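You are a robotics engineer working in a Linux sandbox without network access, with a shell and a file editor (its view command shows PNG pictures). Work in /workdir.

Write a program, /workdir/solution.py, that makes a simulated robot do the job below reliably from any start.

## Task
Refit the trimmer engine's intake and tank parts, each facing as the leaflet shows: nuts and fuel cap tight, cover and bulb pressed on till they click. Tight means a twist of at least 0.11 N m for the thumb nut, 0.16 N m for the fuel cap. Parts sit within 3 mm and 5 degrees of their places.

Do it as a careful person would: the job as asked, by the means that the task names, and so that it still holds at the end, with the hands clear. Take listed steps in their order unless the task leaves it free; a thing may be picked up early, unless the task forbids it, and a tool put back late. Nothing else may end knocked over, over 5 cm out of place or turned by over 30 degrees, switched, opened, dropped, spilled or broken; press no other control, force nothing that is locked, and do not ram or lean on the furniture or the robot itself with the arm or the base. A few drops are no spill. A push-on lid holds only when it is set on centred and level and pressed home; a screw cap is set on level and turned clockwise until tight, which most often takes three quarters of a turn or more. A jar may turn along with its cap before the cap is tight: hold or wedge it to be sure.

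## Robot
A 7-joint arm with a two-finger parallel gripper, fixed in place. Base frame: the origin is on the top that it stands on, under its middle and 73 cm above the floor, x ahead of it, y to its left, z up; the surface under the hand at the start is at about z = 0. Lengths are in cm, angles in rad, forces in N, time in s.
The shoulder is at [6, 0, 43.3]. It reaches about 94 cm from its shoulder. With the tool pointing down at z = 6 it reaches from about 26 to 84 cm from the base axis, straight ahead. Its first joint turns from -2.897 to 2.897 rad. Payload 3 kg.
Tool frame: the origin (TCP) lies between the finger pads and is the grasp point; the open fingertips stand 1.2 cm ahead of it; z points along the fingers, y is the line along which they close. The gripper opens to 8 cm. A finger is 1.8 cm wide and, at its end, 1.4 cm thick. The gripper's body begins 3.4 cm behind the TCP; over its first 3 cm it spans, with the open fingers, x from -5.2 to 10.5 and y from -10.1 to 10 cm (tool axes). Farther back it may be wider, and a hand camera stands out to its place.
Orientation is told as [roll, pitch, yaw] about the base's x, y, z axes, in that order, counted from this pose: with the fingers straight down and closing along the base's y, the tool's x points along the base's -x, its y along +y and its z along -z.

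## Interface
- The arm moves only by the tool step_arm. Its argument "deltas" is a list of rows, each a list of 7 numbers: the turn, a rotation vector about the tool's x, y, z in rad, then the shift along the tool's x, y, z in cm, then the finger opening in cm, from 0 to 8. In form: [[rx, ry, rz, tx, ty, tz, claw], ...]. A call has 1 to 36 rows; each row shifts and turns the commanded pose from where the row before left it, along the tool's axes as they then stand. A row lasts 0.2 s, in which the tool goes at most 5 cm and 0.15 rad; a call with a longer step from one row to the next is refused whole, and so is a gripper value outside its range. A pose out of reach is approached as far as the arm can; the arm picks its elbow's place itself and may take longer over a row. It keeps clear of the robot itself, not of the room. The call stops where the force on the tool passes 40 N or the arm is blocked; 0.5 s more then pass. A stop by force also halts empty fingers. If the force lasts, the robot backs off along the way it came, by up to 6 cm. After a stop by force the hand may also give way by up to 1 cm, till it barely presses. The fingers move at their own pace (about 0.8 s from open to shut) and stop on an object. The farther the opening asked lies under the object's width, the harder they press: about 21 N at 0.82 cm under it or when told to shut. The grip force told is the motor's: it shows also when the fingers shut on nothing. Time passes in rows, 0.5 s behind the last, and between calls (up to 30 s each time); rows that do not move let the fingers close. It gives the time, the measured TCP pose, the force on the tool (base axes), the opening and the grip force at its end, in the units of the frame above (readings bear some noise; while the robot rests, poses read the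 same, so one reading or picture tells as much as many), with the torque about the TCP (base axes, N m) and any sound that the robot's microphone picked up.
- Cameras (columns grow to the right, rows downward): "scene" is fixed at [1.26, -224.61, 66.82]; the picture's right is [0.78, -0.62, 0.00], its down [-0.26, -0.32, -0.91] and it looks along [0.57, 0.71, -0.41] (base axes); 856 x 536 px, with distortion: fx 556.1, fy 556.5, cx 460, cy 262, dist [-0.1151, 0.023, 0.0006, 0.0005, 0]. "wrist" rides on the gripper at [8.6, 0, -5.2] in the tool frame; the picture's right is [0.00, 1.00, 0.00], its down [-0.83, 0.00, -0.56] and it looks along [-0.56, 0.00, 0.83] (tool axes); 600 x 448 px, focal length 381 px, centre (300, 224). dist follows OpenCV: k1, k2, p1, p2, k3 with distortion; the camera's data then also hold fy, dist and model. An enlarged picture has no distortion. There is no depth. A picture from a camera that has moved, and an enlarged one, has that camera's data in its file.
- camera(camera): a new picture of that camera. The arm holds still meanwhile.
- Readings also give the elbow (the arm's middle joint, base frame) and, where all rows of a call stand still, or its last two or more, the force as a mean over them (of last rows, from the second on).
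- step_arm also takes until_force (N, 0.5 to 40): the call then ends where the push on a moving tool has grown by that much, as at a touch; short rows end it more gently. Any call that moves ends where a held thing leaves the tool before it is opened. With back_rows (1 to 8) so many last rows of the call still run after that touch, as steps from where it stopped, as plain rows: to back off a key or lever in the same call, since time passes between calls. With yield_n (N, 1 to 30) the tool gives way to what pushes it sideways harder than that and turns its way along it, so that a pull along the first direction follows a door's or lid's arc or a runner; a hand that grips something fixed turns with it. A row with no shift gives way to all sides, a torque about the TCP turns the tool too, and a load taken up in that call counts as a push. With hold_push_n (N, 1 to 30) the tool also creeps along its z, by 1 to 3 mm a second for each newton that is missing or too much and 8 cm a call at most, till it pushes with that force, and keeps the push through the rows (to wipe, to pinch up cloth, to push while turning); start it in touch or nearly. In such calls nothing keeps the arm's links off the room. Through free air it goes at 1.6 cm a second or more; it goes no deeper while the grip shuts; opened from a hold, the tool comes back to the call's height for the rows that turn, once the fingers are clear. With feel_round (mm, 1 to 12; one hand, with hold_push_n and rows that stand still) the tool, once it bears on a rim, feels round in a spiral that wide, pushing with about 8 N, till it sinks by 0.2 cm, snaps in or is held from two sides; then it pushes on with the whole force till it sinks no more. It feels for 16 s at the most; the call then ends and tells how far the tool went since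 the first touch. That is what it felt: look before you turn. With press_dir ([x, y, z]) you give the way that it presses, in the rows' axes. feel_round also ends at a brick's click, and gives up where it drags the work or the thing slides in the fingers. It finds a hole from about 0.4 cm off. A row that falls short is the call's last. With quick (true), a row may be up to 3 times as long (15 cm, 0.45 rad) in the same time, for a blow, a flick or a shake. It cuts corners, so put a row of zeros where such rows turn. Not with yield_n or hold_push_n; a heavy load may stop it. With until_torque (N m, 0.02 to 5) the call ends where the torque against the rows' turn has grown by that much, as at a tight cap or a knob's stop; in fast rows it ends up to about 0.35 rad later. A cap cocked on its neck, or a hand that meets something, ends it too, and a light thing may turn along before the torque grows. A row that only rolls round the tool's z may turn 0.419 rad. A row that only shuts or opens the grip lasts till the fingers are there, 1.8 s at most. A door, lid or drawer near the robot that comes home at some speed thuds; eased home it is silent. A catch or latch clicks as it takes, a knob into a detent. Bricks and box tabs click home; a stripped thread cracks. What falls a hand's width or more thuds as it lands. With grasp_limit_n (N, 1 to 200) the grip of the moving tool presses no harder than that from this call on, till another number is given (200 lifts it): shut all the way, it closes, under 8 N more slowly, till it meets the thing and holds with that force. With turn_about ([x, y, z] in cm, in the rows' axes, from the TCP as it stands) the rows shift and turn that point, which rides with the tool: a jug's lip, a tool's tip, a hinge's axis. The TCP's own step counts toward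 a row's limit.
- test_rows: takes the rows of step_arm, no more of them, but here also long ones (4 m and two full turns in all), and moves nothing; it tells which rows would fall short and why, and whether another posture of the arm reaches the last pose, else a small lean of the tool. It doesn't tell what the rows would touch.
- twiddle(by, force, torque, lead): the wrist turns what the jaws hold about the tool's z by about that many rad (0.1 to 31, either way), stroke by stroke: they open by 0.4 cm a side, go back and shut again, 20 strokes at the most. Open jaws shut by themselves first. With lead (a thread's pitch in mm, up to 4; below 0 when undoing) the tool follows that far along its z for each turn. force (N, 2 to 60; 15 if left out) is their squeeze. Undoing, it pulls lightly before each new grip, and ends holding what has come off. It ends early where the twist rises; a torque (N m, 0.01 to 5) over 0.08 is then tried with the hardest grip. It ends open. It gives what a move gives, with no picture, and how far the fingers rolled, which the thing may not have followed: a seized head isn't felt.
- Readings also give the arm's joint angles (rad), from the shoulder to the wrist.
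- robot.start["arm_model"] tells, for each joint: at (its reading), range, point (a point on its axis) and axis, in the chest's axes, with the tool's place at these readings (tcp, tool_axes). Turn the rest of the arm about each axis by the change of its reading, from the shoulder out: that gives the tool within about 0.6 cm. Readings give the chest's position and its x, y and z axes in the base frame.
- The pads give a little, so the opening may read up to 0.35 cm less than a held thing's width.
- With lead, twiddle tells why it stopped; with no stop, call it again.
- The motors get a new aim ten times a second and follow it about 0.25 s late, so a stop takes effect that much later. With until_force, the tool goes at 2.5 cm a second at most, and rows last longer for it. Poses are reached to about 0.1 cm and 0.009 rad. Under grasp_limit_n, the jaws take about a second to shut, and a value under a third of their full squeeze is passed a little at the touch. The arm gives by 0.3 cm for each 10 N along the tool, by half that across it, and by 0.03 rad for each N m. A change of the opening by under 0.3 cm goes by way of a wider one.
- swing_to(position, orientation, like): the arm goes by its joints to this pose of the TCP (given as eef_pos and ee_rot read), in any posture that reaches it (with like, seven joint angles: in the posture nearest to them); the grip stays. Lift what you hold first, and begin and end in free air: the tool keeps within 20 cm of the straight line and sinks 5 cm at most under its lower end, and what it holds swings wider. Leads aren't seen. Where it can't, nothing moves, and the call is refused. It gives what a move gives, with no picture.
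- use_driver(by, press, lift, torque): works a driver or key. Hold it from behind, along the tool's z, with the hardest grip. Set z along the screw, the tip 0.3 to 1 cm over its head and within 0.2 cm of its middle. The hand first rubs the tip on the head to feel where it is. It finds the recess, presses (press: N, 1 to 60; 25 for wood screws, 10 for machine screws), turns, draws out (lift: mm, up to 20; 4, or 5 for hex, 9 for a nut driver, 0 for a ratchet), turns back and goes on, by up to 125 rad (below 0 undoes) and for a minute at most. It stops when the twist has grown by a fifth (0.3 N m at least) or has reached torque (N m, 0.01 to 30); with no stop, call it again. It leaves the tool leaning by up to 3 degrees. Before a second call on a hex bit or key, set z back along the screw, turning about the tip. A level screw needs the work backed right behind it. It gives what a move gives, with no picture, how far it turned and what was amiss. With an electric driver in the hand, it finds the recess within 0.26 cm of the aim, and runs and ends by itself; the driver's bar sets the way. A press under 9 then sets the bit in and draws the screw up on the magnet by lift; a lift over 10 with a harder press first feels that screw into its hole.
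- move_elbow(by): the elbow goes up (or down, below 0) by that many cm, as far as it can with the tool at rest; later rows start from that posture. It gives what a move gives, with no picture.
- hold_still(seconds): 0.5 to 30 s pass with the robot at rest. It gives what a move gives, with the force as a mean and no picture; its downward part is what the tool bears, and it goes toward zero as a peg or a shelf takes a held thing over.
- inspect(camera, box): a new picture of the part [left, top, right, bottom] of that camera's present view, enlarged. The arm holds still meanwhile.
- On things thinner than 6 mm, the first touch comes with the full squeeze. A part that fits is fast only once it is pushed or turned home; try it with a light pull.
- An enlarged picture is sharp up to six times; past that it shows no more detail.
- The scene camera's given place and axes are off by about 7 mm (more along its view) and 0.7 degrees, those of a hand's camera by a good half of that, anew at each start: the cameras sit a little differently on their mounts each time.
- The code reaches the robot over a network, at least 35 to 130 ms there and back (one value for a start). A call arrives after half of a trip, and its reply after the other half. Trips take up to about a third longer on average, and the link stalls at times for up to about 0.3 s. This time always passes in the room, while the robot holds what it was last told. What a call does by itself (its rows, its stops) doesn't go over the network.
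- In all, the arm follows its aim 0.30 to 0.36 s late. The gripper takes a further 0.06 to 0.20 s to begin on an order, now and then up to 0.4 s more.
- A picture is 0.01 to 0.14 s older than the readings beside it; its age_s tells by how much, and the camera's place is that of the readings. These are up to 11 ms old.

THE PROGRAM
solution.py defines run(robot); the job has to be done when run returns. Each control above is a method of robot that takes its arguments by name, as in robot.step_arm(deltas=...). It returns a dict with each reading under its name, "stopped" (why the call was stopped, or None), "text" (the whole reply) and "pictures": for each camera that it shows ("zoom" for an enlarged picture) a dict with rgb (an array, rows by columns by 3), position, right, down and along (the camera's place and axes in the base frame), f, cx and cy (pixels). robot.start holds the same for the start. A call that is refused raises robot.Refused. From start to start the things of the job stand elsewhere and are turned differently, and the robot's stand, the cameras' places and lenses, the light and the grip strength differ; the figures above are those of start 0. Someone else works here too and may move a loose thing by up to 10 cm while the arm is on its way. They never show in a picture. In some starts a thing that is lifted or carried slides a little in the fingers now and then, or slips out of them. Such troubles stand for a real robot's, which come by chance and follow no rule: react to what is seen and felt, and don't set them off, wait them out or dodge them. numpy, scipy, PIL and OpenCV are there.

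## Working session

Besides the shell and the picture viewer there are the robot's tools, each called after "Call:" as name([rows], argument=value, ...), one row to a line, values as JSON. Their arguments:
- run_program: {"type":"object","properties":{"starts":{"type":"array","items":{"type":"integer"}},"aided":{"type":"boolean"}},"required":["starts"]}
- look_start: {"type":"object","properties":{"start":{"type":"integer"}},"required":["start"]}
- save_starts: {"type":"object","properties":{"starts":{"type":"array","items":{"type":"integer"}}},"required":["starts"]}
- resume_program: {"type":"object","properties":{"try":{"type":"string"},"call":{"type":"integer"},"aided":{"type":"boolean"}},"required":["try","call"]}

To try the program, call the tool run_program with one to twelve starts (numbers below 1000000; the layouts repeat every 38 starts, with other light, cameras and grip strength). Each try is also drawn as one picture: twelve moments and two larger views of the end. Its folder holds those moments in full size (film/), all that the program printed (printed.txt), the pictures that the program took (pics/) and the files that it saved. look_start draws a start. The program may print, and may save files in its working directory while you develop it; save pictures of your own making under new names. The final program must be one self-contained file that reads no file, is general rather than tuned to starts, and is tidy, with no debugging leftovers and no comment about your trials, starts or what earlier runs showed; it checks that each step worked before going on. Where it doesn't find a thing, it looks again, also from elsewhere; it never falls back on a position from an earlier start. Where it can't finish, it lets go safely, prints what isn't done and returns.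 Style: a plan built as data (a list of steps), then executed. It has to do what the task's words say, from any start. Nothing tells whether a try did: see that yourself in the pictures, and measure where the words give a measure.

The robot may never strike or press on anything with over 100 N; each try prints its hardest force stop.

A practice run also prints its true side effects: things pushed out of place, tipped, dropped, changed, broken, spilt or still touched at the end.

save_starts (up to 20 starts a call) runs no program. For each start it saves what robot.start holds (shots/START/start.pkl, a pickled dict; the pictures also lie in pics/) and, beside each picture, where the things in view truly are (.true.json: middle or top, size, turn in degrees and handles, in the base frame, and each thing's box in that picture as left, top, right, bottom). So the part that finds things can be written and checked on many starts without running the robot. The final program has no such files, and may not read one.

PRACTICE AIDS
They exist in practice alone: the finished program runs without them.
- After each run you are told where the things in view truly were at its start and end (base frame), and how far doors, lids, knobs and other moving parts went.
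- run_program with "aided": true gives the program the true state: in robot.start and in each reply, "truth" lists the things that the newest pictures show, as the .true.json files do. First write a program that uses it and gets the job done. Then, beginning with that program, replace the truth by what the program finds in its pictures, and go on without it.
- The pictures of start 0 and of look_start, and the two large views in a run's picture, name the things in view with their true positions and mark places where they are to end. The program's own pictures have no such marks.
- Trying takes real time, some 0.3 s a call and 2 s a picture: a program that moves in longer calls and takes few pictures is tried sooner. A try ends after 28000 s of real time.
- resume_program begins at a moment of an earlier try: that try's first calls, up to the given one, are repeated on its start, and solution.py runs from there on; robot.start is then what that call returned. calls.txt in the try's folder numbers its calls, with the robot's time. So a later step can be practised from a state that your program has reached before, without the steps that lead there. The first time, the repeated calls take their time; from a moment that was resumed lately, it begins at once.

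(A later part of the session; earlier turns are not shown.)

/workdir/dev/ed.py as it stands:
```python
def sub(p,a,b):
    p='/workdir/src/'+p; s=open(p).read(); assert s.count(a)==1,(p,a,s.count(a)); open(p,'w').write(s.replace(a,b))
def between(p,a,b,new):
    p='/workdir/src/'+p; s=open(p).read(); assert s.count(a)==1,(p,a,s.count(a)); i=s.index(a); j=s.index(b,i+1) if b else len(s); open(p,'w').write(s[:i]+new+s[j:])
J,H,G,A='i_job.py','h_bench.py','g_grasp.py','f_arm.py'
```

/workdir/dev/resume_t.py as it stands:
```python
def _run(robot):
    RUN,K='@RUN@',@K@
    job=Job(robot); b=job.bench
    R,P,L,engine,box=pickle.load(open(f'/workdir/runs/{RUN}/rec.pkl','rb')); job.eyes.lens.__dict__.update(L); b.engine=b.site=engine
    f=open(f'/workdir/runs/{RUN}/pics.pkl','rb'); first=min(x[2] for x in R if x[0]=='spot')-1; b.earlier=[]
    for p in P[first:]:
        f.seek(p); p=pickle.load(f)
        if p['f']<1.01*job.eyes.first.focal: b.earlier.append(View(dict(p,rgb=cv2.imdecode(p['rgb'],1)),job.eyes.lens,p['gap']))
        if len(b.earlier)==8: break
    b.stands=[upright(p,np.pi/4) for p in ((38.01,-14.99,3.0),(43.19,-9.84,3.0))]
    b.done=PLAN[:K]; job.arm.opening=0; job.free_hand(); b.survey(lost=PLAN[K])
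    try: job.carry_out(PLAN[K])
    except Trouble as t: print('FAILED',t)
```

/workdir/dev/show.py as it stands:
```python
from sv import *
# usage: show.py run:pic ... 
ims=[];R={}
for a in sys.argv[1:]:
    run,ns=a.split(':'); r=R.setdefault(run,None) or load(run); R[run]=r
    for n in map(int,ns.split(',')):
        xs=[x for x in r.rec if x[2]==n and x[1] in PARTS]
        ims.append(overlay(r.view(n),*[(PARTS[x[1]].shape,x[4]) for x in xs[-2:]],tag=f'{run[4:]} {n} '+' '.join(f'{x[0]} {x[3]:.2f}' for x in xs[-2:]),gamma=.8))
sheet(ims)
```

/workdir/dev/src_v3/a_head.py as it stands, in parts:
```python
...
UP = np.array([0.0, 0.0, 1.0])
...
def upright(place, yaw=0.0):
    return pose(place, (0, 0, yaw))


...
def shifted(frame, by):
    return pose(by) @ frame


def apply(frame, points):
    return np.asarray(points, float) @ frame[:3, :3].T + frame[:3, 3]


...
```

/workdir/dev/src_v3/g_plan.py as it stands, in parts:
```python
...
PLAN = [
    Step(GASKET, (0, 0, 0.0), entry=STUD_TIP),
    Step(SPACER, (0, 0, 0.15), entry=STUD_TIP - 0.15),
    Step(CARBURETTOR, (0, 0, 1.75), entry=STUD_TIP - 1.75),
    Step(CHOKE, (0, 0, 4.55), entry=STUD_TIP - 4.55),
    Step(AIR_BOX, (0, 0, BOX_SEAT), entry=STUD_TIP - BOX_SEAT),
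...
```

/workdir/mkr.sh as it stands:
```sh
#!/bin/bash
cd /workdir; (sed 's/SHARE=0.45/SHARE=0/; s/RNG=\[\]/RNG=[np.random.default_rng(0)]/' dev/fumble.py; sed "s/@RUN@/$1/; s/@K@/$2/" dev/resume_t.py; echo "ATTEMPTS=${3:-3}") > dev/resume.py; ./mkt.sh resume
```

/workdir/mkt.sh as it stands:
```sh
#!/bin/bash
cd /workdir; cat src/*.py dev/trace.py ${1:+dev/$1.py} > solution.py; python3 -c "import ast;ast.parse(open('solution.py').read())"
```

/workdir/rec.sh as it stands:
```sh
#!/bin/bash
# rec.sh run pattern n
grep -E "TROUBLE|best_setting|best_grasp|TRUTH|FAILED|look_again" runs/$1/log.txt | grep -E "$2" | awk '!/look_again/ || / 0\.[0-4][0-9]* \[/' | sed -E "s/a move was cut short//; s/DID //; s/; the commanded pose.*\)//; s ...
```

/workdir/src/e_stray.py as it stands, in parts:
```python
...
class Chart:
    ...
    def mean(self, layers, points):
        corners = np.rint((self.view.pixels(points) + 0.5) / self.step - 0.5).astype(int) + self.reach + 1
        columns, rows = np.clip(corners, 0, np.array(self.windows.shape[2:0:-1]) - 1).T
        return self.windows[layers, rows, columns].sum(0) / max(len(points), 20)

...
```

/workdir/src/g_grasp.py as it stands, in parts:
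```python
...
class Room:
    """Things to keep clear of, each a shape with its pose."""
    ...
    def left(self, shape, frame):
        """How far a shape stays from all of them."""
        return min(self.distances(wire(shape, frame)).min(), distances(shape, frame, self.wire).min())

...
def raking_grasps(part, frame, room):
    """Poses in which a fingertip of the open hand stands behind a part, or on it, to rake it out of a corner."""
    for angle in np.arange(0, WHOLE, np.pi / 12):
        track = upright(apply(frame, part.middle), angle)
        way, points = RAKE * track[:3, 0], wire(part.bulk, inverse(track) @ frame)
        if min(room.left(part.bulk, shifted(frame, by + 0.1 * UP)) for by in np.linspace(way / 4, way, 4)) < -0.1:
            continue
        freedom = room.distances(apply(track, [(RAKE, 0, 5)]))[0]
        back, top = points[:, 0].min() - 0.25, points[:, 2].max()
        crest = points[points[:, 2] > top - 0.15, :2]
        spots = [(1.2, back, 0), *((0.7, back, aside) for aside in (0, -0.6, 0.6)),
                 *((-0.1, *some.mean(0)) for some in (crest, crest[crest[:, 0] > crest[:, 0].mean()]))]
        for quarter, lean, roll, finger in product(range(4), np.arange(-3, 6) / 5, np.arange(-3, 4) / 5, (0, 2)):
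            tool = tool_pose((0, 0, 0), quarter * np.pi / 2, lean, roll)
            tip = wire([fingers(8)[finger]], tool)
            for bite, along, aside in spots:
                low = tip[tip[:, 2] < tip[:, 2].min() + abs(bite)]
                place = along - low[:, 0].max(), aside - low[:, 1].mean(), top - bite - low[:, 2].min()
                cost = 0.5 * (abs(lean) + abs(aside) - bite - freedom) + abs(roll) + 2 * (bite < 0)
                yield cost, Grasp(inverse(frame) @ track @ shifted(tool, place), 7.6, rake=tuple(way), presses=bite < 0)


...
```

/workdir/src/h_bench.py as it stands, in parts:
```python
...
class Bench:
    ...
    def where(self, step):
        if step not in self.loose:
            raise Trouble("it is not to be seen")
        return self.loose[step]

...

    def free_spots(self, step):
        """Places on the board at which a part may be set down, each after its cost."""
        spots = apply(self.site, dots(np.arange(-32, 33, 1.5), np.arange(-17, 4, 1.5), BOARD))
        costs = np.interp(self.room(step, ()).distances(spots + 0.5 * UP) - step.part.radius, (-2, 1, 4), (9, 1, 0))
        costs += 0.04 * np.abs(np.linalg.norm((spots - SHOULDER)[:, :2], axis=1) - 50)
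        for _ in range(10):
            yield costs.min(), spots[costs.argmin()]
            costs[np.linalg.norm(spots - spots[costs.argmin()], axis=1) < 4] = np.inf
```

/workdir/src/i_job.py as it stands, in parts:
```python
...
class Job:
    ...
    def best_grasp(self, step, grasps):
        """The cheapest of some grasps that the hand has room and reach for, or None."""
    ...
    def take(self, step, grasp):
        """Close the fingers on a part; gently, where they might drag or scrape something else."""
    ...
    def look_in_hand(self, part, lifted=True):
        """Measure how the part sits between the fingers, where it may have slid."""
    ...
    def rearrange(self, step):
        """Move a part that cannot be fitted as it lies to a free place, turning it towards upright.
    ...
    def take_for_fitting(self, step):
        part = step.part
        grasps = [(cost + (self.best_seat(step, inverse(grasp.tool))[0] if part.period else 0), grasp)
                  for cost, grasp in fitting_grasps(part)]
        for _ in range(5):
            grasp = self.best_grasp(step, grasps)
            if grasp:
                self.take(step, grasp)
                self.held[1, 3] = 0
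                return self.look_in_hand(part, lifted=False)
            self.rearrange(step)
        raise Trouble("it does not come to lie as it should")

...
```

Call:
run_program(starts=[30,31,32,33,34,35,36,37,4,8], aided=true)

```text
start 30: the program ran to its end; ended at 1636 s after 1058 calls; force stops 0; side effects: none; picture: runs/037_start30/film.png
truly, at the start (base frame, cm): intake gasket middle [38.0, -15.0, 3.1], turned 45.0 degrees; spacer block middle [37.5, 0.0, 2.0], turned 45.0 degrees; carburettor middle [29.2, -7.9, 2.6], turned 45.0 degrees; choke plate middle [44.2, -8.8, 3.8], turned 45.0 degrees; air box middle [25.5, 4.2, 1.9], turned 45.0 degrees; air filter middle [68.9, 30.8, 2.2], turned 45.0 degrees; fuel strainer middle [83.4, 30.4, 2.5], turned 45.0 degrees; thumb nut middle [73.2, 20.2, 2.1], turned 45.0 degrees; thumb nut middle [77.4, 24.4, 2.1], turned 45.0 degrees; filter cover middle [61.5, 38.9, 2.6], turned 45.0 degrees; fuel cap middle [77.8, 38.2, 2.7], turned 45.0 degrees; primer bulb middle [71.1, 44.9, 2.6], turned 45.0 degrees; trimmer engine middle [50.4, 16.8, 9.5], turned 45.0 degrees; brown work board middle [50.9, 15.6, 1.5], turned 45.0 degrees; leaflet middle [28.4, 35.7, 13.3], turned 48.0 degrees
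truly, at the end (base frame, cm): spacer block middle [46.1, 20.3, 12.0], turned 44.0 degrees; carburettor middle [46.3, 20.1, 14.1], turned 44.0 degrees; air box middle [46.2, 20.3, 16.7], turned 43.0 degrees; filter cover middle [46.2, 20.3, 18.3], turned 43.0 degrees; fuel cap middle [54.3, 8.2, 11.1], turned 46.0 degrees; primer bulb middle [58.8, 12.7, 11.4], turned 60.0 degrees; trimmer engine middle [50.4, 16.8, 9.5], turned 45.0 degrees; brown work board middle [50.9, 15.6, 1.5], turned 45.0 degrees; leaflet middle [28.4, 35.7, 13.3], turned 48.0 degrees
truly, parts that move: white mailer left front ear turns from 90 (shut) to 0 (open) degrees: -0 at the start, -0 to -0 on the way, -0 at the end; white mailer front wall turns from 90 (shut) to 0 (open) degrees: 0 at the start, 0 to 0 on the way, 0 at the end; white mailer left inner wall turns from 90 (shut) to 0 (open) degrees: -0 at the start, -0 to -0 on the way, -0 at the end
air box: a move was cut short (fumbled)
thumb nut: a move was cut short (fumbled)
air filter: a move was cut short (fumbled)
fuel cap: a move was cut short (fumbled)

start 31: the program ran to its end; ended at 6314 s after 3413 calls; force stops 0; side effects: none; picture: runs/037_start31/film.png
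truly, at the start (base frame, cm): intake gasket middle [38.0, -15.0, 3.1], turned 45.0 degrees; spacer block middle [37.5, 0.0, 2.0], turned 45.0 degrees; carburettor middle [29.2, -7.9, 2.6], turned 45.0 degrees; choke plate middle [44.2, -8.8, 3.8], turned 45.0 degrees; air box middle [25.5, 4.2, 1.9], turned 45.0 degrees; air filter middle [68.9, 30.8, 2.2], turned 45.0 degrees; fuel strainer middle [83.4, 30.4, 2.5], turned 45.0 degrees; thumb nut middle [73.2, 20.2, 2.1], turned 45.0 degrees; thumb nut middle [77.4, 24.4, 2.1], turned 45.0 degrees; filter cover middle [61.5, 38.9, 2.6], turned 45.0 degrees; fuel cap middle [77.8, 38.2, 2.7], turned 45.0 degrees; primer bulb middle [71.1, 44.9, 2.6], turned 45.0 degrees; leaflet middle [34.6, 43.9, 13.3], turned 52.0 degrees; trimmer engine middle [50.4, 16.8, 9.5], turned 45.0 degrees; brown work board middle [50.9, 15.6, 1.5], turned 45.0 degrees
truly, at the end (base frame, cm): intake gasket middle [46.1, 20.3, 11.1], turned 46.0 degrees; spacer block middle [46.2, 20.2, 12.0], turned 45.0 degrees; carburettor middle [32.6, -7.1, 2.6], turned 45.0 degrees; choke plate middle [32.5, -5.9, 3.8], turned -40.0 degrees; air box middle [25.5, 4.2, 1.9], turned 45.0 degrees; air filter middle [68.9, 30.8, 2.2], turned 45.0 degrees; thumb nut middle [73.2, 20.2, 2.1], turned 45.0 degrees; thumb nut middle [77.4, 24.4, 2.1], turned 45.0 degrees; filter cover middle [61.5, 38.9, 2.6], turned 45.0 degrees; fuel cap middle [54.3, 8.2, 11.1], turned -118.0 degrees; primer bulb middle [58.8, 12.7, 11.4], turned 30.0 degrees; trimmer engine middle [50.4, 16.8, 9.5], turned 45.0 degrees; brown work board middle [50.9, 15.6, 1.5], turned 45.0 degrees; leaflet middle [34.6, 43.9, 13.3], turned 52.0 degrees
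carburettor: it is not where it was last seen
carburettor: a move was cut short (fumbled)
carburettor: a move was cut short (stopped in row 7: the held thing left the tool; the commanded pose is now the measured one)
carburettor: it is not where it was last seen
carburettor: it does not sit between the fingers as it should
carburettor: it does not sit between the fingers as it should
carburettor: it is not where it was last seen
carburettor: it is not where it was last seen
FAILED the carburettor could not be fitted

start 32: the program ran to its end; ended at 2792 s after 1975 calls; force stops 0; side effects: none; picture: runs/037_start32/film.png
truly, at the start (base frame, cm): intake gasket middle [38.0, -15.0, 3.1], turned 45.0 degrees; spacer block middle [37.5, 0.0, 2.0], turned 45.0 degrees; carburettor middle [29.2, -7.9, 2.6], turned 45.0 degrees; choke plate middle [44.2, -8.8, 3.8], turned 45.0 degrees; air box middle [25.5, 4.2, 1.9], turned 45.0 degrees; air filter middle [68.9, 30.8, 2.2], turned 45.0 degrees; fuel strainer middle [83.4, 30.4, 2.5], turned 45.0 degrees; thumb nut middle [77.4, 24.4, 2.1], turned 45.0 degrees; filter cover middle [61.5, 38.9, 2.6], turned 45.0 degrees; fuel cap middle [77.8, 38.2, 2.7], turned 45.0 degrees; primer bulb middle [71.1, 44.9, 2.6], turned 45.0 degrees; leaflet middle [30.5, 40.1, 13.3], turned 54.0 degrees; trimmer engine middle [50.4, 16.8, 9.5], turned 45.0 degrees
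truly, at the end (base frame, cm): spacer block middle [46.2, 20.4, 12.0], turned 44.0 degrees; carburettor middle [46.3, 20.1, 14.1], turned 45.0 degrees; air box middle [46.1, 20.3, 16.7], turned 44.0 degrees; filter cover middle [46.1, 20.3, 18.3], turned 44.0 degrees; fuel cap middle [54.3, 8.2, 11.1], turned 46.0 degrees; primer bulb middle [58.8, 12.7, 11.4], turned -113.0 degrees; trimmer engine middle [50.4, 16.8, 9.5], turned 45.0 degrees; brown work board middle [50.9, 15.6, 1.5], turned 45.0 degrees; leaflet middle [30.4, 40.2, 13.3], turned 54.0 degrees
truly, parts that move: white mailer left front ear turns from 90 (shut) to 0 (open) degrees: -0 at the start, -0 to -0 on the way, -0 at the end; white mailer front wall turns from 90 (shut) to 0 (open) degrees: 0 at the start, 0 to 0 on the way, 0 at the end; white mailer left inner wall turns from 90 (shut) to 0 (open) degrees: -0 at the start, -0 to -0 on the way, -0 at the end
intake gasket: a move was cut short (fumbled)
spacer block: a move was cut short (stopped in row 15: the held thing left the tool; the commanded pose is now the measured one)
spacer block: a move was cut short (stopped in row 1: the held thing left the tool; the commanded pose is now the measured one)
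carburettor: a move was cut short (fumbled)
choke plate: a move was cut short (stopped in row 19: the held thing left the tool; the commanded pose is now the measured one)
air filter: a move was cut short (fumbled)
primer bulb: a move was cut short (fumbled)

start 33: the program ran to its end; ended at 2266 s after 1580 calls; force stops 0; side effects: none; picture: runs/037_start33/film.png
truly, at the start (base frame, cm): intake gasket middle [38.0, -15.0, 3.1], turned 45.0 degrees; spacer block middle [37.5, 0.0, 2.0], turned 45.0 degrees; carburettor middle [29.2, -7.9, 2.6], turned 45.0 degrees; choke plate middle [44.2, -8.8, 3.8], turned 45.0 degrees; air box middle [25.5, 4.2, 1.9], turned 45.0 degrees; air filter middle [68.9, 30.8, 2.2], turned 45.0 degrees; fuel strainer middle [83.4, 30.4, 2.5], turned 45.0 degrees; thumb nut middle [73.2, 20.2, 2.1], turned 45.0 degrees; thumb nut middle [77.4, 24.4, 2.1], turned 45.0 degrees; filter cover middle [61.5, 38.9, 2.6], turned 45.0 degrees; fuel cap middle [77.8, 38.2, 2.7], turned 45.0 degrees; primer bulb middle [71.1, 44.9, 2.6], turned 45.0 degrees; leaflet middle [34.8, 43.1, 13.3], turned 44.0 degrees
truly, at the end (base frame, cm): spacer block middle [46.1, 20.3, 12.0], turned 45.0 degrees; carburettor middle [46.3, 20.1, 14.1], turned 45.0 degrees; air box middle [46.1, 20.4, 16.7], turned 45.0 degrees; filter cover middle [46.1, 20.4, 18.3], turned 45.0 degrees; fuel cap middle [54.2, 8.2, 11.1], turned 49.0 degrees; primer bulb middle [58.8, 12.7, 11.4], turned 36.0 degrees; trimmer engine middle [50.3, 16.8, 9.5], turned 45.0 degrees; brown work board middle [50.9, 15.6, 1.5], turned 45.0 degrees; leaflet middle [34.8, 43.1, 13.3], turned 44.0 degrees
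carburettor: a move was cut short (fumbled)
choke plate: it is not where it was last seen
air box: a move was cut short (fumbled)
thumb nut: a move was cut short (fumbled)
thumb nut: a move was cut short (fumbled)
air filter: a move was cut short (fumbled)

start 34: the program ran to its end; ended at 3265 s after 2574 calls; force stops 0; side effects: engine strainer on the floor; picture: runs/037_start34/film.png
truly, at the start (base frame, cm): intake gasket middle [38.0, -15.0, 3.1], turned 45.0 degrees; spacer block middle [37.5, 0.0, 2.0], turned 45.0 degrees; carburettor middle [29.2, -7.9, 2.6], turned 45.0 degrees; choke plate middle [44.2, -8.8, 3.8], turned 45.0 degrees; air box middle [25.5, 4.2, 1.9], turned 45.0 degrees; air filter middle [68.9, 30.8, 2.2], turned 45.0 degrees; fuel strainer middle [83.4, 30.4, 2.5], turned 45.0 degrees; thumb nut middle [73.2, 20.2, 2.1], turned 45.0 degrees; thumb nut middle [77.4, 24.4, 2.1], turned 45.0 degrees; filter cover middle [61.5, 38.9, 2.6], turned 45.0 degrees; fuel cap middle [77.8, 38.2, 2.7], turned 45.0 degrees; primer bulb middle [71.1, 44.9, 2.6], turned 45.0 degrees; trimmer engine middle [50.4, 16.8, 9.5], turned 45.0 degrees; brown work board middle [50.9, 15.6, 1.5], turned 45.0 degrees
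truly, at the end (base frame, cm): spacer block middle [46.1, 20.3, 12.0], turned 44.0 degrees; carburettor middle [46.3, 20.1, 14.1], turned 44.0 degrees; air box middle [46.0, 20.3, 16.7], turned 44.0 degrees; fuel strainer middle [58.4, 1.1, -71.6], turned -153.0 degrees; filter cover middle [46.0, 20.3, 18.3], turned 44.0 degrees; fuel cap middle [54.2, 8.1, 11.1], turned 64.0 degrees; primer bulb middle [58.7, 12.7, 11.4], turned 59.0 degrees; trimmer engine middle [50.3, 16.7, 9.5], turned 45.0 degrees; brown work board middle [50.9, 15.6, 1.5], turned 45.0 degrees; leaflet middle [29.4, 37.0, 13.3], turned 40.0 degrees
truly, parts that move: white mailer left front ear turns from 90 (shut) to 0 (open) degrees: -0 at the start, -0 to -0 on the way, -0 at the end; white mailer front wall turns from 90 (shut) to 0 (open) degrees: 0 at the start, 0 to 0 on the way, 0 at the end; white mailer left inner wall turns from 90 (shut) to 0 (open) degrees: -0 at the start, -0 to -0 on the way, -0 at the end
spacer block: a move was cut short (fumbled)
carburettor: it is not where it was last seen
thumb nut: a move was cut short (fumbled)
fuel strainer: a move was cut short (fumbled)
fuel strainer: it is not to be seen
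fuel strainer: it is not to be seen
fuel strainer: it is not to be seen
fuel strainer: it is not to be seen
fuel strainer: it is not to be seen
fuel strainer: it is not to be seen
fuel strainer: it is not to be seen
FAILED the fuel strainer could not be fitted

start 35: the program ran to its end; ended at 1802 s after 1175 calls; force stops 0; side effects: none; picture: runs/037_start35/film.png
truly, at the start (base frame, cm): intake gasket middle [38.0, -15.0, 3.1], turned 45.0 degrees; spacer block middle [37.5, 0.0, 2.0], turned 45.0 degrees; carburettor middle [29.2, -8.0, 2.6], turned 45.0 degrees; choke plate middle [44.2, -8.8, 3.8], turned 45.0 degrees; air box middle [25.5, 4.2, 1.9], turned 45.0 degrees; air filter middle [68.9, 30.8, 2.2], turned 45.0 degrees; fuel strainer middle [83.4, 30.4, 2.5], turned 45.0 degrees; thumb nut middle [73.2, 20.2, 2.1], turned 45.0 degrees; thumb nut middle [77.4, 24.4, 2.1], turned 45.0 degrees; filter cover middle [61.5, 38.9, 2.6], turned 45.0 degrees; fuel cap middle [77.8, 38.2, 2.7], turned 45.0 degrees; primer bulb middle [71.1, 44.9, 2.6], turned 45.0 degrees; trimmer engine middle [50.4, 16.8, 9.5], turned 45.0 degrees; brown work board middle [50.9, 15.6, 1.5], turned 45.0 degrees
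truly, at the end (base frame, cm): spacer block middle [46.1, 20.3, 12.0], turned 45.0 degrees; carburettor middle [46.4, 20.1, 14.1], turned 44.0 degrees; air box middle [46.1, 20.3, 16.7], turned 44.0 degrees; filter cover middle [46.1, 20.3, 18.2], turned 44.0 degrees; fuel cap middle [54.2, 8.1, 11.1], turned 49.0 degrees; primer bulb middle [58.8, 12.6, 11.4], turned 22.0 degrees; trimmer engine middle [50.3, 16.7, 9.5], turned 45.0 degrees; brown work board middle [50.9, 15.5, 1.5], turned 45.0 degrees; leaflet middle [26.1, 32.4, 13.3], turned 52.0 degrees
choke plate: a move was cut short (fumbled)
air filter: a move was cut short (fumbled)
filter cover: a move was cut short (fumbled)
primer bulb: a move was cut short (fumbled)

start 36: the program ran to its end; ended at 2186 s after 1389 calls; force stops 0; side effects: none; picture: runs/037_start36/film.png
truly, at the start (base frame, cm): intake gasket middle [38.0, -15.0, 3.1], turned 45.0 degrees; spacer block middle [37.5, 0.0, 2.0], turned 45.0 degrees; carburettor middle [29.2, -7.9, 2.6], turned 45.0 degrees; choke plate middle [44.2, -8.8, 3.8], turned 45.0 degrees; air box middle [25.5, 4.2, 1.9], turned 45.0 degrees; air filter middle [68.9, 30.8, 2.2], turned 45.0 degrees; fuel strainer middle [83.4, 30.4, 2.5], turned 45.0 degrees; thumb nut middle [73.2, 20.2, 2.1], turned 45.0 degrees; thumb nut middle [77.4, 24.4, 2.1], turned 45.0 degrees; filter cover middle [61.5, 38.9, 2.6], turned 45.0 degrees; fuel cap middle [77.8, 38.2, 2.7], turned 45.0 degrees; primer bulb middle [71.1, 44.9, 2.6], turned 45.0 degrees
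truly, at the end (base frame, cm): spacer block middle [46.1, 20.3, 12.0], turned 44.0 degrees; carburettor middle [46.3, 20.2, 14.1], turned 44.0 degrees; air box middle [46.2, 20.4, 16.7], turned 44.0 degrees; filter cover middle [46.2, 20.4, 18.3], turned 44.0 degrees; fuel cap middle [54.2, 8.2, 11.1], turned 49.0 degrees; primer bulb middle [58.8, 12.7, 11.4], turned 60.0 degrees; trimmer engine middle [50.3, 16.8, 9.5], turned 45.0 degrees; brown work board middle [50.9, 15.6, 1.5], turned 45.0 degrees; leaflet middle [29.9, 39.9, 13.3], turned 46.0 degrees
truly, parts that move: white mailer left front ear turns from 90 (shut) to 0 (open) degrees: -0 at the start, -0 to -0 on the way, -0 at the end; white mailer front wall turns from 90 (shut) to 0 (open) degrees: 0 at the start, 0 to 0 on the way, 0 at the end
spacer block: a move was cut short (fumbled)
carburettor: a move was cut short (fumbled)
air filter: a move was cut short (fumbled)
fuel strainer: a move was cut short (fumbled)

start 37: the program ran to its end; ended at 3958 s after 2965 calls; force stops 0; side effects: none; picture: runs/037_start37/film.png
truly, at the start (base frame, cm): intake gasket middle [38.0, -15.0, 3.1], turned 45.0 degrees; spacer block middle [37.5, 0.0, 2.0], turned 45.0 degrees; carburettor middle [29.2, -8.0, 2.6], turned 45.0 degrees; choke plate middle [44.2, -8.8, 3.8], turned 45.0 degrees; air box middle [25.5, 4.2, 1.9], turned 45.0 degrees; air filter middle [68.9, 30.8, 2.2], turned 45.0 degrees; fuel strainer middle [83.4, 30.4, 2.5], turned 45.0 degrees; thumb nut middle [73.2, 20.2, 2.1], turned 45.0 degrees; thumb nut middle [77.4, 24.4, 2.1], turned 45.0 degrees; filter cover middle [61.5, 38.9, 2.6], turned 45.0 degrees; fuel cap middle [77.8, 38.2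, 2.7], turned 45.0 degrees; primer bulb middle [71.1, 44.9, 2.6], turned 45.0 degrees; leaflet middle [33.4, 41.9, 13.3], turned 43.0 degrees; trimmer engine middle [50.4, 16.8, 9.5], turned 45.0 degrees; brown work board middle [50.9, 15.6, 1.5], turned 45.0 degrees
truly, at the end (base frame, cm): spacer block middle [46.2, 20.4, 12.0], turned 45.0 degrees; carburettor middle [46.4, 20.1, 14.1], turned 45.0 degrees; air box middle [46.2, 20.4, 16.7], turned 44.0 degrees; fuel strainer middle [54.3, 8.2, 10.9], turned 89.0 degrees; filter cover middle [46.2, 20.4, 18.3], turned 44.0 degrees; fuel cap middle [83.9, 46.6, 1.5], turned -119.0 degrees; primer bulb middle [58.8, 12.7, 11.4], turned 44.0 degrees; trimmer engine middle [50.4, 16.8, 9.5], turned 45.0 degrees; brown work board middle [50.9, 15.6, 1.5], turned 45.0 degrees; leaflet middle [33.4, 41.9, 13.3], turned 43.0 degrees
intake gasket: a move was cut short (fumbled)
choke plate: a move was cut short (fumbled)
thumb nut: a move was cut short (fumbled)
thumb nut: a move was cut short (stopped in row 9: the held thing left the tool; the commanded pose is now the measured one)
thumb nut: a move was cut short (fumbled)
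primer bulb: a move was cut short (fumbled)
fuel cap: a move was cut short (fumbled)
fuel cap: it is not to be seen
fuel cap: it is not to be seen
fuel cap: it is not to be seen
fuel cap: it is not to be seen
fuel cap: it is not to be seen
fuel cap: it is not to be seen
fuel cap: it is not to be seen
FAILED the fuel cap could not be fitted

start 4: the program ran to its end; ended at 2085 s after 1323 calls; force stops 0; side effects: none; picture: runs/037_start4/film.png
truly, at the start (base frame, cm): intake gasket middle [38.0, -15.0, 3.1], turned 45.0 degrees; spacer block middle [37.5, 0.0, 2.0], turned 45.0 degrees; carburettor middle [29.2, -7.9, 2.6], turned 45.0 degrees; choke plate middle [44.2, -8.8, 3.8], turned 45.0 degrees; air box middle [25.5, 4.2, 1.9], turned 45.0 degrees; air filter middle [68.9, 30.8, 2.2], turned 45.0 degrees; fuel strainer middle [83.4, 30.4, 2.5], turned 45.0 degrees; thumb nut middle [73.2, 20.2, 2.1], turned 45.0 degrees; thumb nut middle [77.4, 24.4, 2.1], turned 45.0 degrees; filter cover middle [61.5, 38.9, 2.6], turned 45.0 degrees; fuel cap middle [77.8, 38.2, 2.7], turned 45.0 degrees; primer bulb middle [71.1, 44.9, 2.6], turned 45.0 degrees; trimmer engine middle [50.4, 16.8, 9.5], turned 45.0 degrees; brown work board middle [50.9, 15.6, 1.5], turned 45.0 degrees; leaflet middle [26.4, 37.6, 13.3], turned 54.0 degrees
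truly, at the end (base frame, cm): spacer block middle [46.1, 20.2, 12.0], turned 45.0 degrees; carburettor middle [46.2, 20.1, 14.1], turned 44.0 degrees; air box middle [46.1, 20.3, 16.7], turned 44.0 degrees; filter cover middle [46.1, 20.3, 18.3], turned 43.0 degrees; fuel cap middle [54.2, 8.1, 11.1], turned 48.0 degrees; primer bulb middle [58.7, 12.7, 11.4], turned 60.0 degrees; trimmer engine middle [50.3, 16.7, 9.5], turned 45.0 degrees; brown work board middle [50.9, 15.6, 1.5], turned 45.0 degrees; leaflet middle [26.4, 37.6, 13.3], turned 54.0 degrees
intake gasket: a move was cut short (fumbled)
choke plate: a move was cut short (fumbled)
choke plate: the fingers closed on nothing
choke plate: the fingers closed on nothing
fuel strainer: a move was cut short (fumbled)

start 8: the program ran to its end; ended at 3167 s after 2068 calls; force stops 0; side effects: none; picture: runs/037_start8/film.png
truly, at the start (base frame, cm): intake gasket middle [38.0, -15.0, 3.1], turned 45.0 degrees; spacer block middle [37.5, 0.0, 2.0], turned 45.0 degrees; carburettor middle [29.2, -7.9, 2.6], turned 45.0 degrees; choke plate middle [44.2, -8.8, 3.8], turned 45.0 degrees; air box middle [25.5, 4.2, 1.9], turned 45.0 degrees; air filter middle [68.9, 30.8, 2.2], turned 45.0 degrees; fuel strainer middle [83.4, 30.4, 2.5], turned 45.0 degrees; thumb nut middle [73.2, 20.2, 2.1], turned 45.0 degrees; thumb nut middle [77.4, 24.4, 2.1], turned 45.0 degrees; filter cover middle [61.5, 38.9, 2.6], turned 45.0 degrees; fuel cap middle [77.8, 38.2, 2.7], turned 45.0 degrees; primer bulb middle [71.1, 44.9, 2.6], turned 45.0 degrees; trimmer engine middle [50.4, 16.8, 9.5], turned 45.0 degrees; brown work board middle [50.9, 15.6, 1.5], turned 45.0 degrees; leaflet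 middle [32.0, 40.4, 13.3], turned 39.0 degrees
truly, at the end (base frame, cm): spacer block middle [46.2, 20.2, 12.0], turned 45.0 degrees; carburettor middle [46.4, 20.1, 14.1], turned 45.0 degrees; air box middle [46.1, 20.3, 16.7], turned 45.0 degrees; filter cover middle [46.1, 20.3, 18.3], turned 45.0 degrees; fuel cap middle [54.3, 8.2, 11.1], turned 49.0 degrees; primer bulb middle [58.8, 12.7, 11.4], turned 172.0 degrees; trimmer engine middle [50.4, 16.8, 9.5], turned 45.0 degrees; brown work board middle [50.9, 15.6, 1.5], turned 45.0 degrees; leaflet middle [32.0, 40.4, 13.3], turned 39.0 degrees
truly, parts that move: white mailer left front ear turns from 90 (shut) to 0 (open) degrees: -0 at the start, -0 to -0 on the way, -0 at the end; white mailer front wall turns from 90 (shut) to 0 (open) degrees: 0 at the start, 0 to 0 on the way, 0 at the end; white mailer left inner wall turns from 90 (shut) to 0 (open) degrees: -0 at the start, -0 to -0 on the way, -0 at the end; white mailer left outer wall turns from 90 (shut) to 0 (open) degrees: -0 at the start, -0 to -0 on the way, -0 at the end
intake gasket: a move was cut short (fumbled)
carburettor: a move was cut short (fumbled)
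carburettor: it is not where it was last seen
fuel strainer: a move was cut short (fumbled)
fuel strainer: a move was cut short (stopped in row 5: the force on the tool changed by as much as was asked; the commanded pose now lies on the row's line, as far along as the tool got)
fuel strainer: a move was cut short (stopped in row 4: the force on the tool changed by as much as was asked; the commanded pose now lies on the row's line, as far along as the tool got)
primer bulb: a move was cut short (fumbled)
```

```bash
cd /workdir; ./rec.sh 037_start31 "carb|choke" 34 | cut -c1-105; echo; grep "DID examine fuel cap" runs/037_start37/log.txt | head -9 | cut -c22-110; grep "TRUTH.*cap" runs/037_start37/log.txt | head -1
```

```text
grasp carburettor  w5.40 play1.6 [29.0,-7.8,3.3] yaw-0.78 roll0.00 lean-0.00
SEE look_again carburettor pic 79 0.05 [29.822 -6.993  1.132] yaw 48.6 tilt 0.0
TROUBLE take carburettor it is not where it was last seen call 168
TRUTH [(0,[-25.4,-8.4,-8.3])] ~ [33.98,-3.49,1.2] yaw 49 tilt 0
grasp carburettor  w5.40 play1.6 [34.0,-3.5,3.4] yaw-0.72 roll0.00 lean-0.00
TROUBLE set_on carburettor  (fumbled) call 281
TRUTH [(0,[-19.0,-15.5,-8.3])] ~ [43.46,-3.92,1.15] yaw 60 tilt 0
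grasp carburettor  w5.38 play1.6 [45.0,-4.8,4.3] yaw-0.52 roll0.00 lean-0.00
SEE look_again carburettor pic 238 0.39 [43.443 -3.928  1.119] yaw 60.2 tilt 0.4
SEE look_again carburettor pic 239 0.4 [43.475 -3.939  1.111] yaw 60.3 tilt 0.4
setting carburettor  [34.5,-4.8,4.4] yaw-0.79 roll0.00 lean0.00 part [33.3,-3.61,1.15] yaw 45 tilt 0
TRUTH [(0,[-26.1,-8.0,-8.3])] ~ [33.26,-3.63,1.2] yaw 45 tilt 0
grasp carburettor  w5.38 play1.6 [34.5,-4.9,3.9] yaw-0.78 roll0.00 lean-0.00
SEE look_again carburettor pic 340 0.41 [33.241 -3.612  1.111] yaw 45.2 tilt 0.3
SEE look_again carburettor pic 341 0.4 [33.255 -3.654  1.103] yaw 45.2 tilt 0.3
setting carburettor  [41.9,-1.6,3.9] yaw-0.79 roll0.00 lean0.00 part [40.67,-0.37,1.14] yaw 45 tilt 0
TRUTH [(0,[-18.5,-11.0,-8.3])] ~ [40.71,-0.38,1.2] yaw 45 tilt 0
grasp carburettor  w5.38 play1.6 [41.9,-1.6,3.9] yaw-0.78 roll0.01 lean-0.00
SEE look_again carburettor pic 447 0.43 [40.704 -0.403  1.117] yaw 45.2 tilt 0.4
SEE look_again carburettor pic 448 0.4 [40.712 -0.4    1.112] yaw 45.2 tilt 0.4
setting carburettor  [33.5,-5.9,3.9] yaw-0.79 roll0.00 lean0.00 part [32.22,-4.66,1.15] yaw 45 tilt 0
TRUTH [(0,[-27.5,-8.0,-8.3])] ~ [32.28,-4.68,1.19] yaw 45 tilt 0
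grasp carburettor  w5.38 play1.6 [33.5,-5.9,3.9] yaw-0.78 roll0.00 lean-0.00
SEE look_again carburettor pic 547 0.41 [32.292 -4.685  1.107] yaw 44.9 tilt 0.3
SEE look_again carburettor pic 548 0.4 [32.281 -4.682  1.11 ] yaw 45.1 tilt 0.3
setting carburettor  [40.9,-0.6,3.8] yaw-0.79 roll0.00 lean0.00 part [39.62,0.68,1.14] yaw 45 tilt 0
TRUTH [(0,[-28.1,-9.3,-8.3])] ~ [31.65,-4.33,2.04] yaw -41 tilt 88
grasp carburettor  w3.88 play1.6 [34.0,-6.0,3.7] yaw2.43 roll0.14 lean-0.10
SEE look_again carburettor pic 652 0.22 [32.009 -4.616  2.044] yaw -41.4 tilt 87.9
TROUBLE take carburettor it is not where it was last seen call 1895
TRUTH [(0,[-28.1,-9.3,-8.3])] ~ [32.69,-6.05,1.21] yaw 45 tilt 1
grasp carburettor  w5.40 play1.6 [32.7,-6.1,3.4] yaw-0.79 roll0.00 lean0.01
SEE look_again carburettor pic 771 0.39 [32.682 -6.028  1.163] yaw 44.4 tilt 0.5
SEE look_again carburettor pic 772 0.36 [32.63  -5.928  1.194] yaw 44.6 tilt 0.5

 at [77.9, 38.3, 2.7] credit 0.09 [78.98, 40.1, 2.38] yaw 43 tilt 118 pic 617
 at [49.4, 18.5, 7.4] credit 0.19 [49.39, 19.11, 7.96] yaw 133 tilt 64 pic 622
 at [48.7, 15.7, 10.6] credit 0.27 [50.01, 16.17, 10.38] yaw -45 tilt 63 pic 627
 at [83.0, 45.7, 3.4] credit 0.00 None pic 628
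 at [80.5, 44.0, 7.4] credit 0.00 None pic 629
 at [85.4, 47.5, 0.2] credit 0.00 None pic 630
 at [74.1, 39.7, 17.8] credit 0.19 [76.18, 40.58, 18.82] yaw -43 tilt 138 pic 632
 at [78.0, 41.5, 13.0] credit 0.17 [77.42, 41.29, 12.9] yaw -135 tilt 95 pic 634
 at [51.5, 19.9, 2.6] credit 0.24 [53.31, 21.49, 4.6] yaw -134 tilt 94 pic 639
TRUTH [('fuel cap', [83.9, 46.6, 1.5], 180, [45.3, -8.1, -9.5])] believed None
```

```bash
cd /workdir && grep -E "DID examine" runs/037_start31/log.txt | head -32 | awk '$0 ~ /credit 0\.[3-9]/' | cut -c13-120; grep "SEE spot choke" runs/037_start31/log.txt | head -5 | cut -c1-100; cd dev; python3 show.py 037_start31:238,340,771
```

```text
carburettor  at [34.2, -3.7, 2.5] credit 0.64 [33.98, -3.49, 1.2] yaw 49 tilt 0 pic 130
choke plate  at [44.3, -3.4, 3.7] credit 0.68 [43.53, -2.22, 4.46] yaw 123 tilt 180 pic 192
carburettor  at [43.7, -3.4, 1.7] credit 0.39 [43.46, -3.92, 1.15] yaw 60 tilt 0 pic 202
choke plate  at [34.3, -3.3, 3.7] credit 0.64 [33.76, -1.98, 4.46] yaw 108 tilt 180 pic 295
carburettor  at [33.5, -3.8, 2.5] credit 0.36 [33.26, -3.63, 1.2] yaw 45 tilt 0 pic 300
carburettor  at [33.5, -3.1, 1.7] credit 0.34 [33.25, -3.63, 1.2] yaw 45 tilt 0 pic 305
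carburettor  at [31.7, -6.2, 0.1] credit 0.33 [31.38, -5.5, 1.28] yaw 45 tilt 89 pic 319
carburettor  at [32.4, 29.8, 20.1] credit 0.30 [32.85, 32.0, 21.29] yaw 142 tilt 87 pic 329
choke plate  at [41.6, -0.0, 3.7] credit 0.70 [41.24, 1.22, 4.48] yaw 108 tilt 180 pic 401
carburettor  at [40.9, -0.6, 2.6] credit 0.37 [40.71, -0.37, 1.2] yaw 45 tilt 1 pic 406
carburettor  at [40.9, 0.1, 1.7] credit 0.38 [40.71, -0.38, 1.2] yaw 45 tilt 0 pic 411
choke plate  at [33.3, -4.4, 3.7] credit 0.69 [32.8, -3.06, 4.46] yaw 108 tilt 179 pic 503
SEE spot choke plate pic 32 0.87 [43.275 -9.828  2.937] yaw 45.1 tilt 0.0
SEE spot choke plate pic 33 0.29 [ 43.906 -10.251   1.14 ] yaw 45.6 tilt 0.0
SEE spot choke plate pic 94 0.87 [43.24  -9.825  2.935] yaw 45.1 tilt 0.0
SEE spot choke plate pic 95 0.33 [ 43.902 -10.257   1.138] yaw 45.8 tilt 0.0
SEE spot choke plate pic 143 0.46 [43.965 -2.196  2.94 ] yaw -57.5 tilt 0.0
```

View /workdir/pics/m.png

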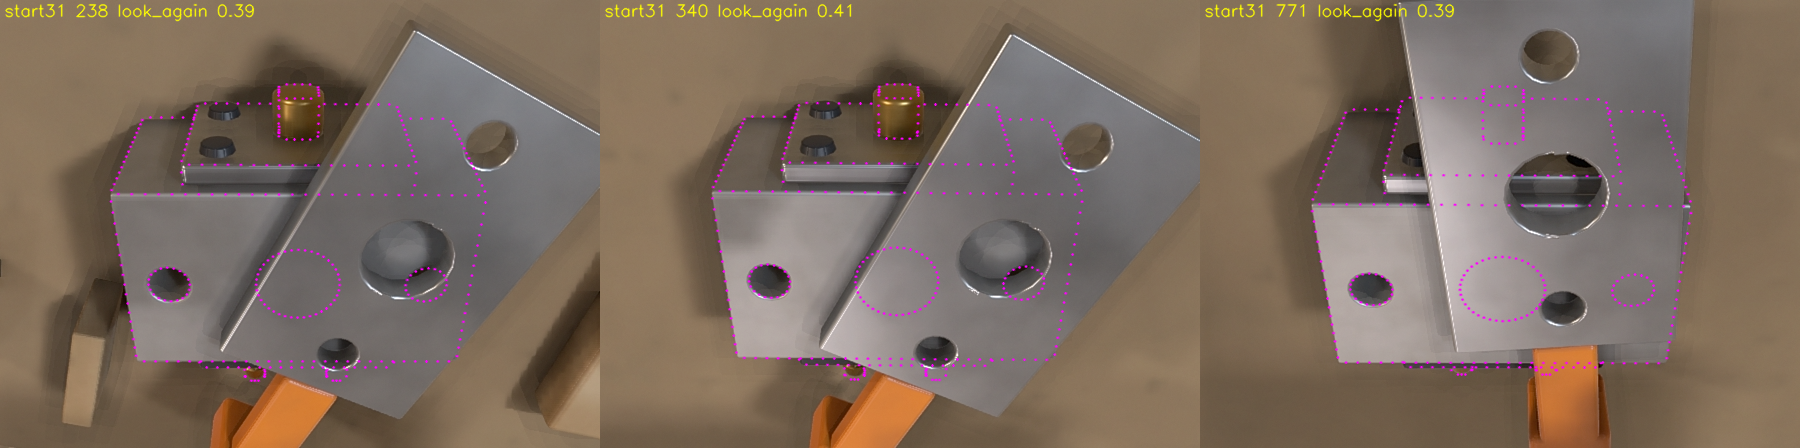

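```bash
cd /workdir && ./rec.sh 037_start4 "choke" 14 | cut -c1-105 | tail -12; n=$(grep -n "closed on nothing" runs/037_start4/log.txt | head -1 | cut -d: -f1); sed -n "$((n-5)),$((n-1))p" runs/037_start4/log.txt | sed -E 's/ q \[[^]]*\]//; s/, /,/g' | cut -c1-150; ./rec.sh 037_start8 "strainer" 11 | cut -c1-105 | tail -9
```

```text
TROUBLE set_on choke  (fumbled) call 454
TRUTH [(170,[0.6,-7.1,-0.9])] ~ [50.42,16.11,11.09] yaw 162 tilt 170
grasp choke  w3.38 play1.6 [51.2,15.9,11.7] yaw2.83 roll0.00 lean-0.40
TROUBLE take choke the fingers closed on nothing call 585
TRUTH [(171,[-0.3,-7.0,-0.8])] ~ [49.74,15.72,11.17] yaw 154 tilt 171
grasp choke  w3.38 play1.6 [51.7,14.8,11.8] yaw2.70 roll-0.03 lean-0.50
TROUBLE take choke the fingers closed on nothing call 693
TRUTH [(169,[-0.1,-7.0,-0.8])] ~ [49.92,15.83,11.16] yaw 155 tilt 169
grasp choke  w0.97 play1.6 [53.7,14.0,11.1] yaw2.70 roll0.01 lean-0.50
setting choke  [36.6,-0.5,7.5] yaw-0.39 roll-0.00 lean1.50 part [34.79,0.22,3.9] yaw -22 tilt 76
TRUTH [(0,[-21.5,-7.8,-9.0])] ~ [35.18,0.16,1.2] yaw -23 tilt 1
grasp choke  w3.40 play1.6 [35.2,0.2,2.4] yaw-0.40 roll-0.02 lean-0.01
SEE look_again choke plate pic 240 0.81 [50.418 16.092 11.085] yaw 162.3 tilt 170.0
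    . 807.4 [51.14,15.87,12.39] [0.005,-0.402,2.833] F [0.5,0.34,0.36] T [0.04,0.0,0.01] g 4.99 0.2 
    . 808.5 [51.14,15.87,12.39] [0.005,-0.402,2.833] F [-0.4,-0.9,0.9] T [0.03,0.0,0.0] g 4.99 0.2 ["stopped in row 3: the force on the tool changed b
    . 814.3 [51.14,15.85,12.44] [0.004,-0.4,2.836] F [-0.41,0.93,2.72] T [0.05,0.02,-0.02] g 0.01 10.9 
    . 815.4 [51.14,15.85,12.44] [0.004,-0.4,2.836] F [-0.38,1.04,2.89] T [0.02,-0.01,0.03] g 0.01 11.0 
TRUTH [(0,[7.9,-15.9,-7.3])] ~ [63.02,14.49,2.41] yaw 105 tilt 2
grasp strainer  w3.05 play1.6 [63.3,14.6,5.1] yaw0.26 roll-0.02 lean0.51
TROUBLE take strainer  (stopped in row 5: the force on the tool changed by as much as was asked call 1523
TRUTH [(0,[7.9,-15.9,-7.3])] ~ [62.98,14.52,2.4] yaw -180 tilt 1
grasp strainer  w3.05 play1.6 [63.3,14.6,5.1] yaw-2.88 roll0.01 lean-0.52
TROUBLE take strainer  (stopped in row 4: the force on the tool changed by as much as was asked call 1609
TRUTH [(0,[7.9,-15.9,-7.3])] ~ [62.97,14.63,2.36] yaw -65 tilt 2
grasp strainer  w3.05 play1.6 [63.3,14.7,5.0] yaw0.44 roll0.04 lean0.50
SEE look_again strainer pic 599 0.47 [62.937 14.61   2.378] yaw -64.9 tilt 2.1
```

```bash
cd /workdir/dev && cat > e_now.py <<'E'
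from ed import *
sub(G,'crest[crest[:, 0] > crest[:, 0].mean()]','crest[crest[:, 0] >= np.median(crest[:, 0])]')
sub(H,'''    def free_spots(''','''    def burden(self, step):
        """The step whose part lies on top of this one's, or None."""
        above = Room([(step.part.bulk, shifted(self.where(step), by * UP)) for by in (0.7, 1.4, 2.1)])
        middles = {other: apply(frame, other.part.middle)[2] for other, frame in self.loose.items()}
        return next((other for other, frame in self.loose.items()
                     if middles[other] > middles[step] and above.left(other.part.bulk, frame) < -0.12), None)

    def free_spots(''')
sub(J,'''            grasp = self.best_grasp(step, grasps)
            if grasp:
                self.take(step, grasp)
                self.held[1, 3] = 0
                return self.look_in_hand(part, lifted=False)
            self.rearrange(step)
''','''            burden = self.bench.burden(step)
            grasp = None if burden else self.best_grasp(step, grasps)
            if grasp:
                self.take(step, grasp)
                self.held[1, 3] = 0
                return self.look_in_hand(part, lifted=False)
            self.rearrange(burden or step)
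''')
E
python3 e_now.py; cd ..; ./mkr.sh 037_start31 2 3
```

```text
(no output)
```

Call:
resume_program(try="037_start31", call=281, aided=true)

```text
start 31: the program ran to its end; ended at 1759 s after 818 calls; force stops 0; side effects: none; picture: runs/038_start31/film.png
truly, at the start (base frame, cm): intake gasket middle [38.0, -15.0, 3.1], turned 45.0 degrees; spacer block middle [37.5, 0.0, 2.0], turned 45.0 degrees; carburettor middle [29.2, -7.9, 2.6], turned 45.0 degrees; choke plate middle [44.2, -8.8, 3.8], turned 45.0 degrees; air box middle [25.5, 4.2, 1.9], turned 45.0 degrees; air filter middle [68.9, 30.8, 2.2], turned 45.0 degrees; fuel strainer middle [83.4, 30.4, 2.5], turned 45.0 degrees; thumb nut middle [73.2, 20.2, 2.1], turned 45.0 degrees; thumb nut middle [77.4, 24.4, 2.1], turned 45.0 degrees; filter cover middle [61.5, 38.9, 2.6], turned 45.0 degrees; fuel cap middle [77.8, 38.2, 2.7], turned 45.0 degrees; primer bulb middle [71.1, 44.9, 2.6], turned 45.0 degrees; leaflet middle [34.6, 43.9, 13.3], turned 52.0 degrees; trimmer engine middle [50.4, 16.8, 9.5], turned 45.0 degrees; brown work board middle [50.9, 15.6, 1.5], turned 45.0 degrees
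truly, at the end (base frame, cm): intake gasket middle [46.1, 20.3, 11.1], turned 46.0 degrees; spacer block middle [46.2, 20.3, 12.0], turned 45.0 degrees; carburettor middle [43.7, -4.1, 2.6], turned 60.0 degrees; choke plate middle [44.3, -3.4, 3.8], turned -57.0 degrees; air box middle [25.5, 4.2, 1.9], turned 45.0 degrees; air filter middle [68.9, 30.8, 2.2], turned 45.0 degrees; fuel strainer middle [83.4, 30.4, 2.5], turned 45.0 degrees; thumb nut middle [73.2, 20.2, 2.1], turned 45.0 degrees; thumb nut middle [77.4, 24.4, 2.1], turned 45.0 degrees; filter cover middle [61.5, 38.9, 2.6], turned 45.0 degrees; fuel cap middle [77.8, 38.2, 2.7], turned 45.0 degrees; primer bulb middle [71.1, 44.9, 2.6], turned 45.0 degrees; trimmer engine middle [50.4, 16.8, 9.5], turned 45.0 degrees; brown work board middle [50.9, 15.6, 1.5], turned 45.0 degrees; leaflet middle [34.6, 43.9, 13.3], turned 52.0 degrees
carburettor: it is not to be seen
carburettor: it is not to be seen
carburettor: it is not to be seen
FAILED the carburettor could not be fitted
```

```bash
cd /workdir; ./rec.sh 038_start31 "carb|choke" 16 | cut -c1-105
```

```text
TRUTH [(0,[-19.0,-15.5,-8.3])] ~ None
TROUBLE fit carburettor it is not to be seen call 272
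TRUTH [(0,[-19.0,-15.5,-8.3])] ~ None
TROUBLE fit carburettor it is not to be seen call 546
TRUTH [(0,[-19.0,-15.5,-8.3])] ~ None
TROUBLE fit carburettor it is not to be seen call 814
TROUBLE carry_out carburettor the carburettor could not be fitted call 818
```

```bash
cd /workdir && grep -E "SEE spot choke|DID examine" runs/038_start31/log.txt | head -4 | cut -c1-120
python3 - <<'E'
p='/workdir/dev/resume_t.py'; s=open(p).read()
s=s.replace("    b.done=PLAN[:K];","    b.loose={s:upright(p,np.pi/4) for s,p in list(zip(PLAN,[(38.01,-14.99,3),(37.47,0,1.2),(28.96,-7.78,1.2),(43.19,-9.84,3),(25.45,4.25,1.2),(77.4,24.4,1.2),(73.17,20.17,1.2),(68.92,30.76,1.2),(61.49,38.88,1.2),(83.4,30.43,1.2),(71.07,44.94,1.2),(77.82,38.23,1.2)]))[K:]}\n    b.done=PLAN[:K];")
open(p,'w').write(s)
E
./mkr.sh 037_start31 2 2
```

```text
SEE spot choke plate pic 11 0.44 [43.925 -2.22   2.941] yaw -57.3 tilt 0.0
SEE spot choke plate pic 12 0.12 [40.671 -6.051  2.938] yaw 9.4 tilt 0.0
SEE spot choke plate pic 13 0.29 [44.487 -2.139  1.139] yaw -56.5 tilt 0.0
SEE spot choke plate pic 14 0.16 [42.588 -4.848  1.138] yaw -24.4 tilt 0.0
```

```bash
cd /workdir && grep -E "DID examine" runs/038_start31/log.txt | head -18 | cut -c13-100
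```

```text
carburettor  at [43.4, -3.0, 4.9] credit 0.28 [43.5, -2.3, 1.67] yaw -57 tilt 2 pic 60
carburettor  at [43.7, -6.2, 0.1] credit 0.17 [42.42, -6.1, 2.34] yaw 65 tilt 87 pic 65
carburettor  at [41.9, -0.2, 9.7] credit 0.17 [44.07, -0.42, 6.68] yaw 33 tilt 83 pic 70
carburettor  at [46.5, -3.4, 0.1] credit 0.17 [43.04, -3.85, 1.76] yaw 37 tilt 83 pic 75
carburettor  at [38.8, -0.6, 14.5] credit 0.14 [39.15, -2.77, 12.05] yaw 32 tilt 73 pic 
carburettor  at [36.6, -2.7, 20.1] credit 0.13 [37.36, -2.53, 17.71] yaw -140 tilt 66 pi
carburettor  at [44.4, 0.1, 0.9] credit 0.28 [43.78, -1.98, 1.68] yaw -57 tilt 7 pic 90
carburettor  at [37.0, 3.3, 20.1] credit 0.07 [38.26, 3.04, 18.95] yaw -144 tilt 79 pic 
carburettor  at [43.4, -3.0, 4.9] credit 0.29 [43.5, -2.29, 1.71] yaw -57 tilt 1 pic 159
carburettor  at [43.7, -6.2, 0.1] credit 0.20 [43.03, -4.46, 0.75] yaw 66 tilt 13 pic 16
carburettor  at [41.9, -0.2, 9.7] credit 0.18 [41.65, -2.65, 5.96] yaw 37 tilt 70 pic 16
carburettor  at [46.5, -3.4, 0.1] credit 0.15 [45.27, -3.09, 1.11] yaw -156 tilt 85 pic 
carburettor  at [45.5, -3.7, 20.1] credit 0.12 [45.42, -1.84, 18.24] yaw -147 tilt 87 pi
carburettor  at [38.8, -0.6, 14.5] credit 0.17 [40.29, -2.69, 13.16] yaw -147 tilt 69 pi
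carburettor  at [44.4, 0.1, 0.9] credit 0.26 [43.5, -1.99, 1.63] yaw -57 tilt 5 pic 189
carburettor  at [37.0, 4.0, 20.1] credit 0.11 [37.75, 3.73, 20.66] yaw -139 tilt 84 pic 
carburettor  at [43.4, -3.0, 4.9] credit 0.28 [43.49, -2.29, 1.65] yaw -57 tilt 1 pic 25
carburettor  at [43.7, -6.2, 0.1] credit 0.20 [43.07, -4.47, 0.76] yaw 66 tilt 13 pic 25
```

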